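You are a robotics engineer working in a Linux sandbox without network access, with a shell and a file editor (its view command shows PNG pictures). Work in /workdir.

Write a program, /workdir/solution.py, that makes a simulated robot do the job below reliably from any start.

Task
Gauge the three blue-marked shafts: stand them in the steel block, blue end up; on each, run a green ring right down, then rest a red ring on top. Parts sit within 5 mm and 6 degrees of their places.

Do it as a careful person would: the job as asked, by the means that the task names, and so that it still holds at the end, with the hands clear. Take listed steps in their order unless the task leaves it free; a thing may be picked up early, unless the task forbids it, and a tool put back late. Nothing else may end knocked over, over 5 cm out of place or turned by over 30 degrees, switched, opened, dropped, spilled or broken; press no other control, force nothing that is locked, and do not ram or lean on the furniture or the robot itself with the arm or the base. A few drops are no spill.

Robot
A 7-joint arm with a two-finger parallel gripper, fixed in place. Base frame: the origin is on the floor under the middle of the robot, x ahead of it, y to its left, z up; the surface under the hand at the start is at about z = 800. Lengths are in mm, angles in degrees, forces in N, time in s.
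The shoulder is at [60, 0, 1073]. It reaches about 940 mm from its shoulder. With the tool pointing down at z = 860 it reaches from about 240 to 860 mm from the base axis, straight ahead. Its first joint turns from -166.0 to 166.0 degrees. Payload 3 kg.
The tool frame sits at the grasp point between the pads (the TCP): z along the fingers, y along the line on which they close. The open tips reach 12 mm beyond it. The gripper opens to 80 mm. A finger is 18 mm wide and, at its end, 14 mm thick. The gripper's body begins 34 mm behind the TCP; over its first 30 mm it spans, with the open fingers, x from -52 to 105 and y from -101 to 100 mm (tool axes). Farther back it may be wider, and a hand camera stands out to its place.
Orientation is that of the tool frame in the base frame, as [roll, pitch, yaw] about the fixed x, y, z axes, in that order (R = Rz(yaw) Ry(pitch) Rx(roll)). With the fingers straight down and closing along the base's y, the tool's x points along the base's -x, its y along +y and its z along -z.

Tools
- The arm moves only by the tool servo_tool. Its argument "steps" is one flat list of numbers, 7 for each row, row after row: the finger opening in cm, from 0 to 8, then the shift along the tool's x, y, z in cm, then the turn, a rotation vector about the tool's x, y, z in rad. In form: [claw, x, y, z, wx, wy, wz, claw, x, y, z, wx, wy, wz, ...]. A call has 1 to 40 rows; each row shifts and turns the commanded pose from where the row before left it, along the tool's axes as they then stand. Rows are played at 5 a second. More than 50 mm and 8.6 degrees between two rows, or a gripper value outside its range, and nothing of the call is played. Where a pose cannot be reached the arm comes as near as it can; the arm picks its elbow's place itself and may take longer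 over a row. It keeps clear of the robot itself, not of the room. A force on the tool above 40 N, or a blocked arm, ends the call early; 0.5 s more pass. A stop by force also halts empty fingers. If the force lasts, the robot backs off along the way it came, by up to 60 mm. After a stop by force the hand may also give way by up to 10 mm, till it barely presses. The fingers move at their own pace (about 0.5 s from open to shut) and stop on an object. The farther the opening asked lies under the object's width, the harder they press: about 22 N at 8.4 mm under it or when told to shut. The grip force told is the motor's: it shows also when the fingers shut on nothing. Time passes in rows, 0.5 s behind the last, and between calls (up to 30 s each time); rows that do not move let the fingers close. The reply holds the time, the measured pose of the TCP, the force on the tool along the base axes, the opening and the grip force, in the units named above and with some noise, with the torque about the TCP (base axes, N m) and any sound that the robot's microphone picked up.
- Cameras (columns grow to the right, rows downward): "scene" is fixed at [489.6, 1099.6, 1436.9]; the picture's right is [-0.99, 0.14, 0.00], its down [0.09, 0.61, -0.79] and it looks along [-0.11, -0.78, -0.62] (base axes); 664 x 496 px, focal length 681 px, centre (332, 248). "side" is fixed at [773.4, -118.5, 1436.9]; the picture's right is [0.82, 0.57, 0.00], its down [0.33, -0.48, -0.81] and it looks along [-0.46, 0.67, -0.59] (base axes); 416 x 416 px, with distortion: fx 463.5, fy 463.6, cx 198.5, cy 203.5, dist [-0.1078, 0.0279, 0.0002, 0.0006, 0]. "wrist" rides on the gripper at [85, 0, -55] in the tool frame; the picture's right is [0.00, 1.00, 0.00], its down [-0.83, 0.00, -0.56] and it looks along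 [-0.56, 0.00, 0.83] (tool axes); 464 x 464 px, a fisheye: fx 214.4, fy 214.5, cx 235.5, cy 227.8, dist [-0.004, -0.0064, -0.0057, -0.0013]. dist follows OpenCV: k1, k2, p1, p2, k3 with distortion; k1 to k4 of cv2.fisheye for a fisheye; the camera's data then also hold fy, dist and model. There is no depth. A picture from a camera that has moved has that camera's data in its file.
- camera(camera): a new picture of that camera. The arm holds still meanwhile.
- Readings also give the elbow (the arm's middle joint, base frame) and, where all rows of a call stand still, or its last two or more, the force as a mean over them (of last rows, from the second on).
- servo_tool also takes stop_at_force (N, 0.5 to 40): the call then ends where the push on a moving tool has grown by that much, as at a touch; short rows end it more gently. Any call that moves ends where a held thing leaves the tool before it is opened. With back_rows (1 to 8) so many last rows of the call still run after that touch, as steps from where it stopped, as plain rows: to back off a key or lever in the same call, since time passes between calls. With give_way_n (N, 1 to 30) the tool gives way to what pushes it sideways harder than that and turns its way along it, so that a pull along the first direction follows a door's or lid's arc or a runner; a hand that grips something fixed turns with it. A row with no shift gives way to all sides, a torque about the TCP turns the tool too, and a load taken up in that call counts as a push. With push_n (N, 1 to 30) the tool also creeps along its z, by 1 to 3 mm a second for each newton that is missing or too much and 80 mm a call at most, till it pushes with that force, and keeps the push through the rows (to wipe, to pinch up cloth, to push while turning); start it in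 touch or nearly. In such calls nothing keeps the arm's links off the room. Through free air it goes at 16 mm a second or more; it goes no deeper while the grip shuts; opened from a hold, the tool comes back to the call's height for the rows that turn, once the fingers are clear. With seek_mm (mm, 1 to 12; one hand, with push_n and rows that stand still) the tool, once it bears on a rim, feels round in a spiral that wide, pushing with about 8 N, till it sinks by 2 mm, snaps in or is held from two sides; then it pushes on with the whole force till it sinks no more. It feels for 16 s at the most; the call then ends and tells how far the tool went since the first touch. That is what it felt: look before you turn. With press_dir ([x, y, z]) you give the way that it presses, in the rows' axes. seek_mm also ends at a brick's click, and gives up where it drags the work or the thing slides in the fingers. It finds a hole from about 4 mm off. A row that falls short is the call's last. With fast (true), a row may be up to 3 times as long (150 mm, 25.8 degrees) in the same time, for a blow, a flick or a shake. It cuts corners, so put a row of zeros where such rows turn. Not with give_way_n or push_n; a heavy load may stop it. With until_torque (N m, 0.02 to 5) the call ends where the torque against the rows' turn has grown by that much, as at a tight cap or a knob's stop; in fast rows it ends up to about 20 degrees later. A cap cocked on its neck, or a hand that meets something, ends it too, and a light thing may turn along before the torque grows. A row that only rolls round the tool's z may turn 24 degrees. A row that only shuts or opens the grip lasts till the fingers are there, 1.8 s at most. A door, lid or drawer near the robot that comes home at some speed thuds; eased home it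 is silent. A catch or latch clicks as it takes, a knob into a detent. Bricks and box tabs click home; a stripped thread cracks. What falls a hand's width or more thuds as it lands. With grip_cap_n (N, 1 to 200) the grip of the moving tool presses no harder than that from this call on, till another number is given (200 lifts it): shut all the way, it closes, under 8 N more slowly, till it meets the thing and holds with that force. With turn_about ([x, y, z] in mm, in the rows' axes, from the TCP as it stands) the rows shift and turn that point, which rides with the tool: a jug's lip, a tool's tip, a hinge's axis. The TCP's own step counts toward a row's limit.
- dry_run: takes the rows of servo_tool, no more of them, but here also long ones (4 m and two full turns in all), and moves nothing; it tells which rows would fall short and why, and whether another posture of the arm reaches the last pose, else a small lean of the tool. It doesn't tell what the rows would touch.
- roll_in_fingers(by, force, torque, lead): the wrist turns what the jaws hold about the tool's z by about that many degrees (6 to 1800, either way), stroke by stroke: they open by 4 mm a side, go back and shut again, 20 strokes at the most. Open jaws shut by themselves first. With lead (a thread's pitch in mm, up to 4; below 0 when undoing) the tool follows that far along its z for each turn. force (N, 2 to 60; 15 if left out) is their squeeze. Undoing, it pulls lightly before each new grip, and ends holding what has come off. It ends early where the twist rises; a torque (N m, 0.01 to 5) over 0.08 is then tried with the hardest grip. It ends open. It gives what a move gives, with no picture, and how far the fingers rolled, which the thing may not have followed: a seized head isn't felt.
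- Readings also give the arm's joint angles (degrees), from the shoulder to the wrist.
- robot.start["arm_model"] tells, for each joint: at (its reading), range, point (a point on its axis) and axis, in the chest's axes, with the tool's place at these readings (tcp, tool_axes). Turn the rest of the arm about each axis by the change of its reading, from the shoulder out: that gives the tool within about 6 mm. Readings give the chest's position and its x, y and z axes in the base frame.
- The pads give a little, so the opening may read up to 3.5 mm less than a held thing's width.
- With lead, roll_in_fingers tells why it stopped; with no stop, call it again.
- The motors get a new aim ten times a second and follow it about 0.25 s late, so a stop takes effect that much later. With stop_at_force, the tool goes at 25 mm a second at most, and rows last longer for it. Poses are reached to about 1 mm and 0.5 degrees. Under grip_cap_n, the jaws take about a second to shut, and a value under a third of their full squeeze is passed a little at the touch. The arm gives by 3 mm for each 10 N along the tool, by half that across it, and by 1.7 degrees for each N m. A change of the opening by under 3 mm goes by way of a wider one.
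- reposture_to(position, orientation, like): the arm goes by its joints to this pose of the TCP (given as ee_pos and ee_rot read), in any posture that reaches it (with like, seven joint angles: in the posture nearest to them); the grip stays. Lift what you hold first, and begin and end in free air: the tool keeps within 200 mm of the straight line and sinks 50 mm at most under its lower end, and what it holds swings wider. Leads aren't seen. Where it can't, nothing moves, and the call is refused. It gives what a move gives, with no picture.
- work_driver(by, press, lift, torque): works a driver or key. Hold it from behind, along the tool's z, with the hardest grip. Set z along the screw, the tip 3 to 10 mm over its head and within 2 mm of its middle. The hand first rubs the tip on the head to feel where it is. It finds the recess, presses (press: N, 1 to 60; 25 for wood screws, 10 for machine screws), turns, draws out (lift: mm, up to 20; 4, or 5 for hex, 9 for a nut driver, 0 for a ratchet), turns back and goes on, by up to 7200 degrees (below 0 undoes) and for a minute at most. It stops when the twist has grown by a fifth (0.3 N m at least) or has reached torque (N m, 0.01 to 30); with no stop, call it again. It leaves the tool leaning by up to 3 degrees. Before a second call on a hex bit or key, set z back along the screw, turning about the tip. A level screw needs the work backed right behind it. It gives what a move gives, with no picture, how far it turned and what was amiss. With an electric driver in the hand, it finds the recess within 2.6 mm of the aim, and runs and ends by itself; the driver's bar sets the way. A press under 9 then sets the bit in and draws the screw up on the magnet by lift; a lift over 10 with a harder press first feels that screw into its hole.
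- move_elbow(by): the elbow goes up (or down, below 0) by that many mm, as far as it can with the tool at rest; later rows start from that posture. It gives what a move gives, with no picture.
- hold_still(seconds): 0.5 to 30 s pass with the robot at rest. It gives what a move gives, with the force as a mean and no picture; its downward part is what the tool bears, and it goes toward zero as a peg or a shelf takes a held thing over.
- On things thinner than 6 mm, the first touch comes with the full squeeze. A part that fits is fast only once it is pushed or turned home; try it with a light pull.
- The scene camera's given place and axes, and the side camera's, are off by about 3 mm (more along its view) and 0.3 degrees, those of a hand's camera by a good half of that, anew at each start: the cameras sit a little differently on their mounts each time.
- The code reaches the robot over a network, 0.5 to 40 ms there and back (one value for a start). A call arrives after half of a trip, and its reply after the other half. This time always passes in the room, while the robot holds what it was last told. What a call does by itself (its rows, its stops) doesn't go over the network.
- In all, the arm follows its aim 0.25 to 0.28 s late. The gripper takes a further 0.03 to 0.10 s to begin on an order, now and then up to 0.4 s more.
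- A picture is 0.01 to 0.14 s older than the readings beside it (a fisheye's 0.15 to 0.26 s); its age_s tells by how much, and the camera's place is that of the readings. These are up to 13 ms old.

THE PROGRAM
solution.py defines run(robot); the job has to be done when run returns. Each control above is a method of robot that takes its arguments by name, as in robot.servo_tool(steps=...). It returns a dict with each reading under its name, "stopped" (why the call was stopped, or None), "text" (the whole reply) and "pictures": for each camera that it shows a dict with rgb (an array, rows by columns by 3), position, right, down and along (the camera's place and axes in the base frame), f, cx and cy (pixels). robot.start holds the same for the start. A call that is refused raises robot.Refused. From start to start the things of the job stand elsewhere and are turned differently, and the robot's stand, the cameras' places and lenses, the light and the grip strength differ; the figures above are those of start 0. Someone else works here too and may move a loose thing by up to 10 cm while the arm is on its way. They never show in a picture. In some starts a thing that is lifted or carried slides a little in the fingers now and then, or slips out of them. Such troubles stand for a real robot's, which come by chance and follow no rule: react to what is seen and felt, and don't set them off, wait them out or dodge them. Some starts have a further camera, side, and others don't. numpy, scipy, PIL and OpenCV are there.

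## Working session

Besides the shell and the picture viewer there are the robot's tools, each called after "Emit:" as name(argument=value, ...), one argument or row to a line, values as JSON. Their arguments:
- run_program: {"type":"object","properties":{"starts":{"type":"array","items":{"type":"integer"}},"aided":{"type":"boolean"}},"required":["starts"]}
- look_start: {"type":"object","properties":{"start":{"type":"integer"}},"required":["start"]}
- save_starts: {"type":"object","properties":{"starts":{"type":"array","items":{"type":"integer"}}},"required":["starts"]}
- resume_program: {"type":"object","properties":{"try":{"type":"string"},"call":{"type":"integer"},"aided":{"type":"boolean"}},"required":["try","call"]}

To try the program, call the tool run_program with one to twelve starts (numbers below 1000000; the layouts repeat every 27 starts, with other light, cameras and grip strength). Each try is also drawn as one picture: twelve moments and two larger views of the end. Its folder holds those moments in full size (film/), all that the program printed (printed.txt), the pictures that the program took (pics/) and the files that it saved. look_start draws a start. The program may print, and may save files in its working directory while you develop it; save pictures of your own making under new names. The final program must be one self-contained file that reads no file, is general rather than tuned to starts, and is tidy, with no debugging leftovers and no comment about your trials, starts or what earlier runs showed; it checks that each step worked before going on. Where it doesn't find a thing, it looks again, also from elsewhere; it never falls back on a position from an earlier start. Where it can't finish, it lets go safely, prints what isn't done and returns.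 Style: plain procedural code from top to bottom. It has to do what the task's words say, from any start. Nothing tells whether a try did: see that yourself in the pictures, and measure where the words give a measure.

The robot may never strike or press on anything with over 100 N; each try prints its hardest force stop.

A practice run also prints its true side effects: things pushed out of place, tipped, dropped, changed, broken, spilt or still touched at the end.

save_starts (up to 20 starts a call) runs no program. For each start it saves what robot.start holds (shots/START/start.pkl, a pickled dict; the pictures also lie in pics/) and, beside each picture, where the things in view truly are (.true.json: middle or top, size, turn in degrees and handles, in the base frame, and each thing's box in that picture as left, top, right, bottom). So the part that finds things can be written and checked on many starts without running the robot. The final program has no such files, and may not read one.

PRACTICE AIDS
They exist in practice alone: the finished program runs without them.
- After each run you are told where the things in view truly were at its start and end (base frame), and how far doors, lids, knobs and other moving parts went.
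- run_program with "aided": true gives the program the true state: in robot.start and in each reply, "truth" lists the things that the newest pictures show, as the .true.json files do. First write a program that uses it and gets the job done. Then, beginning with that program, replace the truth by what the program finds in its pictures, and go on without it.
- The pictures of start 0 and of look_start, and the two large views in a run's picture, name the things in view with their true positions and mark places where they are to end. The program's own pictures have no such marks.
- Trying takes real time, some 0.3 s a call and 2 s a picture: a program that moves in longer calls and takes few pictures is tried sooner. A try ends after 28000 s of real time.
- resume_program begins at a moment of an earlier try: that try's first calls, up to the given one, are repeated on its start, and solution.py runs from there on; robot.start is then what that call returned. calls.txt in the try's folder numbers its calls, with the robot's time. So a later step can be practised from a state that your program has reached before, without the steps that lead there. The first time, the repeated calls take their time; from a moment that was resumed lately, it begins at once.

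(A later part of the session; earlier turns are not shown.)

Emit:
run_program(
  starts=[2],
  aided=true,
)

```text
start 2: the program ran to its end; ended at 90 s after 71 calls; force stops 0; side effects: none; picture: runs/010_start2/film.png
truly, at the start (base frame, mm): blue-marked shaft middle [376.0, 444.0, 821.0], turned -41.0 degrees; blue-marked shaft middle [404.0, 473.0, 821.0], turned -41.0 degrees; blue-marked shaft middle [431.0, 502.0, 821.0], turned -41.0 degrees; green ring gauge middle [325.0, 682.0, 805.0], turned -108.0 degrees; green ring gauge middle [297.0, 593.0, 805.0], turned -133.0 degrees; green ring gauge middle [398.0, 633.0, 805.0], turned -65.0 degrees; red ring gauge middle [611.0, 335.0, 805.0], turned -84.0 degrees; red ring gauge middle [645.0, 384.0, 805.0], turned 115.0 degrees; red ring gauge middle [639.0, 263.0, 805.0], turned -123.0 degrees; long shaft rest middle [404.0, 473.0, 811.0], turned -41.0 degrees; gauge block middle [515.0, 543.0, 819.0], turned -45.0 degrees
truly, at the end (base frame, mm): blue-marked shaft middle [375.0, 443.0, 821.0], turned -41.0 degrees; blue-marked shaft middle [402.0, 472.0, 821.0], turned -41.0 degrees; blue-marked shaft middle [515.0, 543.0, 933.0], turned -9.0 degrees; green ring gauge middle [325.0, 682.0, 805.0], turned -108.0 degrees; green ring gauge middle [515.0, 543.0, 843.0], turned -122.0 degrees; green ring gauge middle [398.0, 633.0, 805.0], turned -65.0 degrees; red ring gauge middle [611.0, 335.0, 805.0], turned -84.0 degrees; red ring gauge middle [645.0, 384.0, 805.0], turned 115.0 degrees; red ring gauge middle [639.0, 263.0, 805.0], turned -123.0 degrees; gauge block middle [515.0, 543.0, 819.0], turned -45.0 degrees; long shaft rest middle [403.0, 472.0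, 811.0], turned -41.0 degrees; reject crate middle [572.0, 729.0, 837.0], turned -45.0 degrees; idle roller middle [765.0, 468.0, 850.0], turned to 0.0 degrees (shut 0.0, open 360.0); power key of the roller stand middle [744.0, 447.0, 821.0], slid to -0.0 (shut 0.0, open 2.0); driven roller middle [784.0, 487.0, 850.0], turned to 0.0 degrees (shut 0.0, open 360.0); notched comb middle [284.0, 741.0, 811.0], turned -45.0 degrees
truly, parts that move: power key of the roller stand slides from 0 (shut) to 2 (open) mm: -0 at the start, -0 to -0 on the way, -0 at the end; right bench drawer slides from 0 (shut) to 340 (open) mm: 0 at the start, 0 to 0 on the way, 0 at the end; idle roller turns from 0 (shut) to 360 (open) degrees: 0 at the start, 0 to 0 on the way, 0 at the end; driven roller turns from 0 (shut) to 360 (open) degrees: 0 at the start, 0 to 0 on the way, 0 at the end
  56.2 -134.8] F [0.  0.3 0.4] T [0.0, -0.01, -0.01] gap 29.4 0.0 [77, 39, -33, 119, -14, -31, 32]  []
{'name': 'blue-marked shaft', 'centre': [515.0, 543.0, 933.0], 'size': [250.0, 10.0, 10.0], 'yaw': 0.0, 'tilt': 90, 'foot_top_z': [808.0, 1058.0]}
upright t 39.7 [ 493.8  521.8 1102.7] [-180.    -0.3 -134.8] F [ 0.2  0.4 -0.1] T [-0.02, 0.01, -0.01] gap 29.4 0.1 [80, 27, -39, 81, 17, 76, -4]  []
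close t 50.4 [297.  592.8 812.8] [-180.    -0.3 -134.8] F [-0.2 -0.   0.1] T [0.03, 0.0, -0.02] gap 31.3 26.0 [94, 41, -28, 105, 28, 41, 5]  []
ring [-0.2  0.   7.8]
s settled 6 [-0.1  0.2 -0.3]
thread t 64.0 [ 514.7  542.5 1046.4] [-179.8   -0.1 -135.2] F [-0.8  0.6 -0.9] T [0.02, 0.01, 0.01] gap 31.3 26.0 [78, 36, -39, 78, 22, 73, -6]  []
hold t 65.1 [ 514.7  542.5 1046.2] [-179.8   -0.1 -135.2] F [ 0.2 -0.2 -0.4] T [-0.01, 0.0, -0.01] gap 31.3 25.7 [78, 36, -39, 78, 22, 73, -6]  []
thread t 65.9 [ 513.9  542.1 1047. ] [-179.8   -0.1 -135.2] F [-0.2  0.3 -0.7] T [-0.01, 0.04, 0.0] gap 31.3 25.4 [78, 35, -39, 78, 22, 73, -6]  []
light t 67.3 [ 513.9  542.1 1046.8] [-179.8   -0.1 -134.7] F [ 0.1  0.  -0.5] T [0.01, -0.01, -0.07] gap 32.0 3.6 [78, 35, -39, 78, 22, 73, -7]  []
swing t 69.2 [ 513.   541.1 1046.7] [-179.7   14.7 -134.7] F [-0.3 -0.3 -0.9] T [0.01, 0.0, -0.02] gap 32.0 4.3 [85, 27, -41, 96, 21, 48, -7]  []
swing t 71.2 [ 512.2  540.2 1046.4] [ 179.9   29.6 -134.9] F [ 0.  -0.4  0.1] T [0.02, 0.01, 0.02] gap 32.0 3.2 [88, 22, -40, 109, 23, 25, -10]  []
swing t 73.2 [ 511.3  539.8 1045.2] [-179.9   41.7 -134.6] F [ 0.3 -0.2 -0. ] T [-0.01, -0.01, -0.04] gap 32.0 3.6 [85, 20, -33, 116, 30, 5, -16]  []
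swing t 75.3 [ 510.1  539.2 1044.5] [ 180.    52.5 -135.1] F [ 0.  -0.1 -0.8] T [-0.02, 0.02, -0.01] gap 31.9 3.2 [64, 19, -8, 119, 35, -13, -25]  []
run t 78.1 [ 509.8  539.  1003.8] [ 180.    52.5 -135.1] F [-0.1  0.3 -0.2] T [0.01, 0.0, -0.02] gap 31.9 3.7 [55, 23, 1, 120, 30, -18, -22]  []
run t 81.1 [508.9 537.9 953.6] [ 180.    52.5 -135.1] F [-0.1  0.2 -0.1] T [0.0, -0.02, 0.01] gap 31.2 1.9 [46, 30, 10, 119, 29, -25, -24]  []
run t 84.1 [509.9 536.7 903.6] [ 180.    52.5 -135.1] F [-0.1  0.1 -0.5] T [-0.02, 0.01, 0.01] gap 31.2 2.0 [44, 37, 12, 118, 24, -30, -22]  []
run t 86.1 [510.4 537.4 878.3] [ 180.    52.5 -135.1] F [ 0.1  0.3 -0.4] T [0.0, 0.01, -0.01] gap 31.2 2.2 [43, 41, 13, 116, 22, -32, -21]  []
open t 87.2 [510.4 537.4 878.3] [-179.5   52.9 -134.7] F [-0.3 -0.2  0. ] T [0.01, -0.01, 0.01] gap 40.3 0.0 [43, 41, 13, 116, 22, -33, -21]  []
```

```bash
cd /workdir && ls && cat xlib.py && cat vis0.py && cat e6.py
```

```text
e1.py
e2.py
e3.py
e4.py
e5.py
e6.py
k2.py
kin.py
mont.py
pics
runs
shots
solution.py
start0
summ.py
v
view.py
vis0.py
xlib.py
import numpy as np, cv2, pickle
from scipy.spatial.transform import Rotation as Rot
np.set_printoptions(suppress=True,precision=1,linewidth=200)
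UP=np.array([0,0,1.])
S={}
def hv(a): return np.array([np.cos(np.radians(a)),np.sin(np.radians(a)),0])
def frame(head,tilt):
    h=hv(head); t=np.radians(tilt)
    z=h*np.sin(t)-UP*np.cos(t); x=-h*np.cos(t)-UP*np.sin(t)
    return np.c_[x,np.cross(z,x),z]
KNOWN={'time_s','ee_pos','ee_rot','wrist_force','torque','finger_gap','finger_force','joint angles','stopped','text','pictures','elbow','chest position','chest axes','truth','arm_model',"joints allow a turn about the tool's z of",'mean force'}
def note(r,tag=''):
    if 'ee_pos' in r:
        S['r']=r; S['p']=np.array(r['ee_pos'],float); S['R']=Rot.from_euler('xyz',r['ee_rot'],degrees=True).as_matrix()
        if tag: print(tag,'t',r['time_s'],S['p'],np.array(r['ee_rot']),'F',np.array(r.get('mean force',r['wrist_force'])),'T',r['torque'],'gap',r['finger_gap'],r['finger_force'],[int(a) for a in r['joint angles']],(r['stopped'] or '')[:70], [ (k,r[k]) for k in r if k not in KNOWN and not k.startswith('stopped')])
    return r
def sync(): S['cp'],S['cR']=S['p'].copy(),S['R'].copy()
def init(robot):
    S['robot']=robot; S['g']=80; note(robot.start); sync()
def play(poses,tag='',**kw):
    for i in range(0,len(poses),40):
        out=[]
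        for q,Q in poses[i:i+40]:
            out+= [S['g']/10,*(S['cR'].T@(q-S['cp'])/10),*Rot.from_matrix(S['cR'].T@Q).as_rotvec()]; S['cp'],S['cR']=q,Q
        r=note(S['robot'].servo_tool(steps=[float(a) for a in out],**kw),tag)
        if r['stopped'] or 'push_n' in kw or 'give_way_n' in kw: sync()
        if r['stopped']: break
    return r
def go(p=None,R=None,g=None,v=40,w=7,tag='',hold=0,**kw):
    p=S['cp'] if p is None else np.array(p,float); R=S['cR'] if R is None else R
    if g is not None: S['g']=g
    rv=Rot.from_matrix(S['cR'].T@R).as_rotvec()
    n=int(max(1,np.ceil(np.linalg.norm(p-S['cp'])/v),np.ceil(np.degrees(np.linalg.norm(rv))/w)))
    poses=[(S['cp']+(p-S['cp'])*k/n,S['cR']@Rot.from_rotvec(rv*k/n).as_matrix()) for k in range(1,n+1)]+[(p,R)]*hold
    return play(poses,tag,**kw)
def settle(p,tol=0.3,tag=''):
    p=np.array(p,float)
    for k in range(8):
        e=S['p']-p
        if np.hypot(e[0],e[1])<tol and abs(e[2])<1: break
        t=S['cp']-e*(1 if k==0 else 0.7)
        play([(t+[0,0,1.5],S['cR']),(t,S['cR'])])
    if tag: print(tag,'settled',k,S['p']-p)
def hold(s=0.5,tag='hold'): return note(S['robot'].hold_still(seconds=s),tag)
def pic(name,cam='wrist'):
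    r=S['robot'].camera(camera=cam); P=r['pictures'][cam]; P['p']=S['p']; P['R']=S['R']; P['truth']=r.get('truth')
    pickle.dump(P,open(name+'.pkl','wb')); return P
def hop(point,target,zfloor,depth,force,sig=0.7,cap=0.4,n=25,lift=2.0):
    g=np.mgrid[-3:3.01:0.1,-3:3.01:0.1].reshape(2,-1).T; w=np.exp(-0.5*(g**2).sum(1)/sig**2); R=S['cR']
    for k in range(n):
        aim=g[np.argmax(cv2.GaussianBlur(w.reshape(61,61),(0,0),3))]
        now=S['p']+S['R']@point
        d=np.r_[target[:2]+aim-now[:2],0]; up=S['cp']+[0,0,zfloor+lift-now[2]]
        r=play([(up,R),(up+d,R),(up+d,R)]+[(up+d-[0,0,s],R) for s in np.arange(1,lift+depth+0.1,1)],stop_at_force=force)
        now=S['p']+S['R']@point; print('  hop',k,'aim %.1f %.1f'%tuple(aim),'at %.2f %.2f %.2f'%tuple(now-[*target[:2],zfloor]),np.array(r['wrist_force']),bool(r['stopped']))
        if now[2]<zfloor-2: return True
        w*=1-0.9*np.exp(-(((g-(now-target)[:2])**2).sum(1)/cap**2)**2)
    return False
import numpy as np, cv2, pickle
np.set_printoptions(suppress=True,precision=2,linewidth=200)
def hv(a): return np.array([np.cos(np.radians(a)),np.sin(np.radians(a)),0])
def project(P,X):
    A=np.array([P['right'],P['down'],P['along']]); c=(np.asarray(X,float)-P['position'])@A.T
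    x,y,z=c[...,0],c[...,1],c[...,2]
    if P.get('model')=='fisheye':
        r=np.hypot(x,y)+1e-9; t=np.arctan2(r,z); k=P['dist']; t2=t*t
        s=t*(1+t2*(k[0]+t2*(k[1]+t2*(k[2]+t2*k[3]))))/r; u,v=x*s,y*s
    else:
        u,v=x/z,y/z
        if 'dist' in P:
            k=P['dist']; r2=u*u+v*v; s=1+r2*(k[0]+r2*(k[1]+r2*k[4]))
            u,v=u*s+2*k[2]*u*v+k[3]*(r2+2*u*u), v*s+k[2]*(r2+2*v*v)+2*k[3]*u*v
    return np.stack([P['f']*u+P['cx'],P.get('fy',P['f'])*v+P['cy']],-1)
def ortho(P,c,a,b,ha,hb,res):
    i=np.arange(-ha,ha+1e-6,res); j=np.arange(-hb,hb+1e-6,res)
    X=np.asarray(c,float)+i[None,:,None]*a+j[:,None,None]*b
    uv=project(P,X).astype(np.float32)
    return cv2.remap(P['rgb'],uv[...,0],uv[...,1],cv2.INTER_CUBIC)
def grid(im,ha,hb,res,step=10):
    im=im.copy()
    for t in np.arange(-(ha//step)*step,ha+1,step):
        x=int(round((t+ha)/res)); cv2.line(im,(x,0),(x,12),(255,255,0),1); cv2.line(im,(x,im.shape[0]-12),(x,im.shape[0]),(255,255,0),1); cv2.putText(im,'%d'%t,(x-8,24),0,0.35,(255,255,0))
    for t in np.arange(-(hb//step)*step,hb+1,step):
        y=int(round((t+hb)/res)); cv2.line(im,(0,y),(12,y),(255,255,0),1);cv2.line(im,(im.shape[1]-12,y),(im.shape[1],y),(255,255,0),1)
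    return im
def L(d,n): return pickle.load(open(f'{d}/{n}.pkl','rb'))
def show(ims,f='v/z.png'):
    W=max(i.shape[1] for i in ims); cv2.imwrite(f,np.vstack([np.pad(i,((0,2),(0,W-i.shape[1]),(0,0))) for i in ims])[:,:,::-1])
def run(robot):
    init(robot)
    blk=np.array([514.6,543.0,838.]); sh=np.array([431,502,821.]); b=hv(139)
    go(sh+[0,0,80],frame(139,-34),g=26)
    go(sh+[0,0,25]); settle(sh+[0,0,25],0.5)
    go(S['cp']-[0,0,23],v=15)
    go(g=0); R0=S['R']; tip=R0.T@(sh-b*125-S['p']); tip[1]=0
    go(sh+[0,0,200],v=30)
    go(blk-hv(45)*50+[0,0,230],frame(45,0))
    go(R=frame(45,56),tag='erect')
    t=blk+[0,0,3]-frame(45,56)@tip
    go(t,frame(45,56)); settle(t); pic('b0')
    if not hop(tip,blk,838,5,4): return
    go(S['cp']-[0,0,28],v=2,tag='ins',stop_at_force=8)
    if S['p'][2]>937: return
    go(g=30,tag='open'); P=pic('b9'); print([t for t in P['truth'] if 'marked' in t['name']][-1])
    go(S['cp']-hv(45)*40); go(S['cp']+[0,0,170]); go(R=frame(45,0),tag='upright')
    g=np.array([297,593,805.])
    go([g[0],g[1],1000],frame(45,0),g=46); go(g+[0,0,30]); settle(g+[0,0,30]); go(S['cp']-[0,0,22],v=15)
    go(g=0,tag='close'); ring=S['R'].T@(g-S['p']); ring[1]=0; print('ring',ring)
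    go([g[0],g[1],1090]); go([blk[0],blk[1],1090]); pic('d0')
    t=np.array([blk[0],blk[1],1066])-S['cR']@ring; go(t); settle(t,tag='s')
    go(S['cp']-[0,0,28],v=2,tag='thread',stop_at_force=4); hold(); pic('d1')
    if S['r']['ee_pos'][2]>1050 and not hop(ring,blk,1051,6,4,cap=0.25): return
    go([*S['cp'][:2],1044],v=2,tag='thread',stop_at_force=4)
    go(hold=3,tag='light',grip_cap_n=3)
    c=S['cp']+S['cR']@ring
    for a0,a1 in [(0,15),(15,30),(30,42),(42,53)]:
        play([(c-frame(45,a)@ring,frame(45,a)) for a in np.linspace(a0,a1,6)[1:]]+[(c-frame(45,a1)@ring,frame(45,a1))]*2,tag='swing'); pic('e%d'%a1)
    for z in [1000,950,900,875]:
        go([S['cp'][0],S['cp'][1],z],v=5,hold=2,tag='run',stop_at_force=8); pic('f%d'%z)
    P=pic('f_s','scene')
    go(g=40,tag='open',grip_cap_n=200); pic('g0')
    go(S['cp']-hv(45)*30+[0,0,30]); go(S['cp']+[0,0,170])
```

```bash
cd /workdir && cat kin.py view.py mont.py summ.py; ls runs; ls runs/010*/; nproc; free -g; python3 -c "import cv2, numpy, scipy; print(cv2.__version__, numpy.__version__, scipy.__version__)"
```

```text
import pickle, numpy as np
from scipy.spatial.transform import Rotation as Rot
np.set_printoptions(suppress=True,precision=1,linewidth=200)
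d=pickle.load(open('/workdir/shots/0/start.pkl','rb')); M=d['arm_model']
at=np.array(M['at']); rng=np.array(M['range']); P=np.array(M['point'])+[0,0,1073]; A=np.array(M['axis']); A/=np.linalg.norm(A,axis=1)[:,None]
T0=np.array(M['tcp'])+[0,0,1073]; R0=np.array(M['tool_axes']).T
def rod(a,t):
    K=np.array([[0,-a[2],a[1]],[a[2],0,-a[0]],[-a[1],a[0],0]]); return np.eye(3)+np.sin(t)*K+(1-np.cos(t))*K@K
def fk(q):
    R=np.eye(3); t=np.zeros(3); ps=[];ax=[]
    for i in range(7):
        ps.append(R@P[i]+t); ax.append(R@A[i])
        r=rod(A[i],np.radians(q[i]-at[i])); t=t+R@(P[i]-r@P[i]); R=R@r
    return R@T0+t,R@R0,np.array(ps),np.array(ax)
def ik(p,R,q,n=80,pull=0.05):
    q=np.array(q,float); mid=rng.mean(1); half=(rng[:,1]-rng[:,0])/2
    for k in range(n):
        pp,RR,ps,ax=fk(q)
        e=np.r_[(p-pp)/300,Rot.from_matrix(R@RR.T).as_rotvec()]
        J=np.vstack([np.cross(ax,pp-ps).T/300,ax.T])
        Ji=J.T@np.linalg.inv(J@J.T+1e-3*np.eye(6))
        g=-((q-mid)/half)**7*(pull*10 if k<n-10 else 0)
        dq=Ji@e+(np.eye(7)-Ji@J)@g
        dq*=min(1,0.3/np.abs(dq).max())
        q=np.clip(q+np.degrees(dq),rng[:,0],rng[:,1])
    pp,RR,ps,ax=fk(q)
    return q,np.linalg.norm(p-pp)+300*np.linalg.norm(Rot.from_matrix(R@RR.T).as_rotvec()),ps
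def frame(head,tilt):
    h=np.array([np.cos(np.radians(head)),np.sin(np.radians(head)),0]); t=np.radians(tilt); Z=np.array([0,0,1.])
    z=h*np.sin(t)-Z*np.cos(t); x=h*np.cos(t)+Z*np.sin(t)
    return np.c_[x,np.cross(z,x),z]
if __name__=='__main__':
    rs=np.random.RandomState(0)
    for blk in [(479,437),(515,543),(621,508)]:
      for head in [-45,0,45,90,135]:
        for z in [880,1080]:
            R=frame(head,85); best=[]
            for k in range(8):
                q0=rng[:,0]+(rng[:,1]-rng[:,0])*(0.2+0.6*rs.rand(7)); q0[0]=45+rs.randn()*30
                q,e,ps=ik(np.array([*blk,z]),R,q0)
                if e<1: best.append((np.minimum(q-rng[:,0],rng[:,1]-q).min(),q,ps))
            best=[b for b in best if b[2][3][2]>1000]
            best.sort(key=lambda b:-b[0])
            for b in best[:1]: print(blk,head,z,'margin %.0f'%b[0],b[1],'elbow',b[2][3],'wrist',b[2][5])
            if not best: print(blk,head,z,'none')
import sys,pickle,cv2,numpy as np
d=sys.argv[1]; sc=float(sys.argv[2]); n=int(sys.argv[3]); ims=[]
for a in sys.argv[4:]:
    nm,*c=a.split(':')
    im=pickle.load(open(f'{d}/{nm}.pkl','rb'))['rgb'][:,:,::-1]
    if c: x,y,w=map(int,c[0].split(',')); im=im[y:y+w,x:x+w]
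    W=int(464*sc); im=cv2.resize(im,(W,W),interpolation=cv2.INTER_CUBIC); cv2.putText(im,nm,(5,22),0,0.7,(0,255,255),2); ims.append(im)
while len(ims)%n: ims.append(ims[0]*0)
cv2.imwrite('v/z.png',np.vstack([np.hstack(ims[i:i+n]) for i in range(0,len(ims),n)]))
import pickle, sys, numpy as np, cv2
def load(s): return pickle.load(open(f'shots/{s}/start.pkl','rb'))
cam=sys.argv[1]; ss=[int(a) for a in sys.argv[3:]]
ims=[]
for s in ss:
    im=load(s)['pictures'][cam]['rgb'].copy()
    cv2.putText(im,str(s),(5,25),0,0.9,(255,255,0),2)
    ims.append(im)
n=3 if cam=='scene' else 4
while len(ims)%n: ims.append(ims[0]*0)
M=np.vstack([np.hstack(ims[i:i+n]) for i in range(0,len(ims),n)])
cv2.imwrite(sys.argv[2],M[:,:,::-1])
import pickle, json, glob, numpy as np
for s in range(40):
    d=pickle.load(open(f'shots/{s}/start.pkl','rb'))
    th={}
    for f in glob.glob(f'shots/{s}/pics/*.true.json'):
        for t in json.load(open(f))['things']:
            th[(t['name'],tuple(t['centre']))]=t
    print('==',s,d['ee_pos'],d['ee_rot'],d['chest position'],d['joint angles'],list(d['pictures']), [p['rgb'].shape[:2] for p in d['pictures'].values()])
    for n in ['gauge block','long shaft rest','blue-marked shaft','green ring gauge','red ring gauge']:
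        print('   ',n,[(tuple(int(x) for x in t['centre']),int(t['yaw'])) for k,t in th.items() if k[0]==n], {tuple(t['size']) for k,t in th.items() if k[0]==n})
    print('    other',{k[0] for k in th}-set(['gauge block','long shaft rest','blue-marked shaft','green ring gauge','red ring gauge']))
003_start2
004_start2
005_start2
006_start2
007_start3
008_start2
009_start2
010_start2
b0.pkl
b9.pkl
calls.txt
d0.pkl
d1.pkl
e15.pkl
e30.pkl
e42.pkl
e53.pkl
f1000.pkl
f875.pkl
f900.pkl
f950.pkl
f_s.pkl
film
film.png
g0.pkl
pics
printed.txt
solution.py
2
               total        used        free      shared  buff/cache   available
Mem:               3           0           3           0           0           3
Swap:              0           0           0
4.12.0 2.3.5 1.16.1
```

```bash
cd /workdir && python3 view.py runs/010_start2 1 4 b0 b9 d0 d1 e15 e30 e42 e53 f1000 f950 f875 g0; cat runs/010_start2/calls.txt | head -70; python3 mont.py scene v/m.png 0 5 9 13 17 22
```

```text
1 4.8 s servo_tool
2 5.8 s servo_tool
3 6.7 s servo_tool
4 7.7 s servo_tool
5 8.6 s servo_tool
6 9.6 s servo_tool
7 10.6 s servo_tool
8 11.5 s servo_tool
9 13.5 s servo_tool
10 17.0 s servo_tool
11 20.0 s servo_tool
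12 21.1 s servo_tool
13 22.1 s servo_tool
14 23.1 s servo_tool
15 24.0 s servo_tool
16 25.0 s servo_tool
17 25.9 s servo_tool
18 26.9 s servo_tool
19 26.9 s camera
20 29.5 s servo_tool
21 32.9 s servo_tool
22 34.7 s servo_tool
23 34.7 s camera
24 36.0 s servo_tool
25 37.6 s servo_tool
26 39.7 s servo_tool
27 41.5 s servo_tool
28 43.0 s servo_tool
29 44.0 s servo_tool
30 45.0 s servo_tool
31 45.9 s servo_tool
32 46.9 s servo_tool
33 47.8 s servo_tool
34 48.9 s servo_tool
35 50.4 s servo_tool
36 52.4 s servo_tool
37 54.1 s servo_tool
38 54.2 s camera
39 55.0 s servo_tool
40 55.9 s servo_tool
41 56.9 s servo_tool
42 57.8 s servo_tool
43 58.8 s servo_tool
44 59.7 s servo_tool
45 60.7 s servo_tool
46 64.0 s servo_tool
47 65.1 s hold_still
48 65.1 s camera
49 65.9 s servo_tool
50 67.3 s servo_tool
51 69.2 s servo_tool
52 69.3 s camera
53 71.2 s servo_tool
54 71.3 s camera
55 73.2 s servo_tool
56 73.3 s camera
57 75.3 s servo_tool
58 75.3 s camera
59 78.1 s servo_tool
60 78.1 s camera
61 81.1 s servo_tool
62 81.1 s camera
63 84.1 s servo_tool
64 84.1 s camera
65 86.1 s servo_tool
66 86.2 s camera
67 86.2 s camera
68 87.2 s servo_tool
69 87.2 s camera
70 88.2 s servo_tool
```

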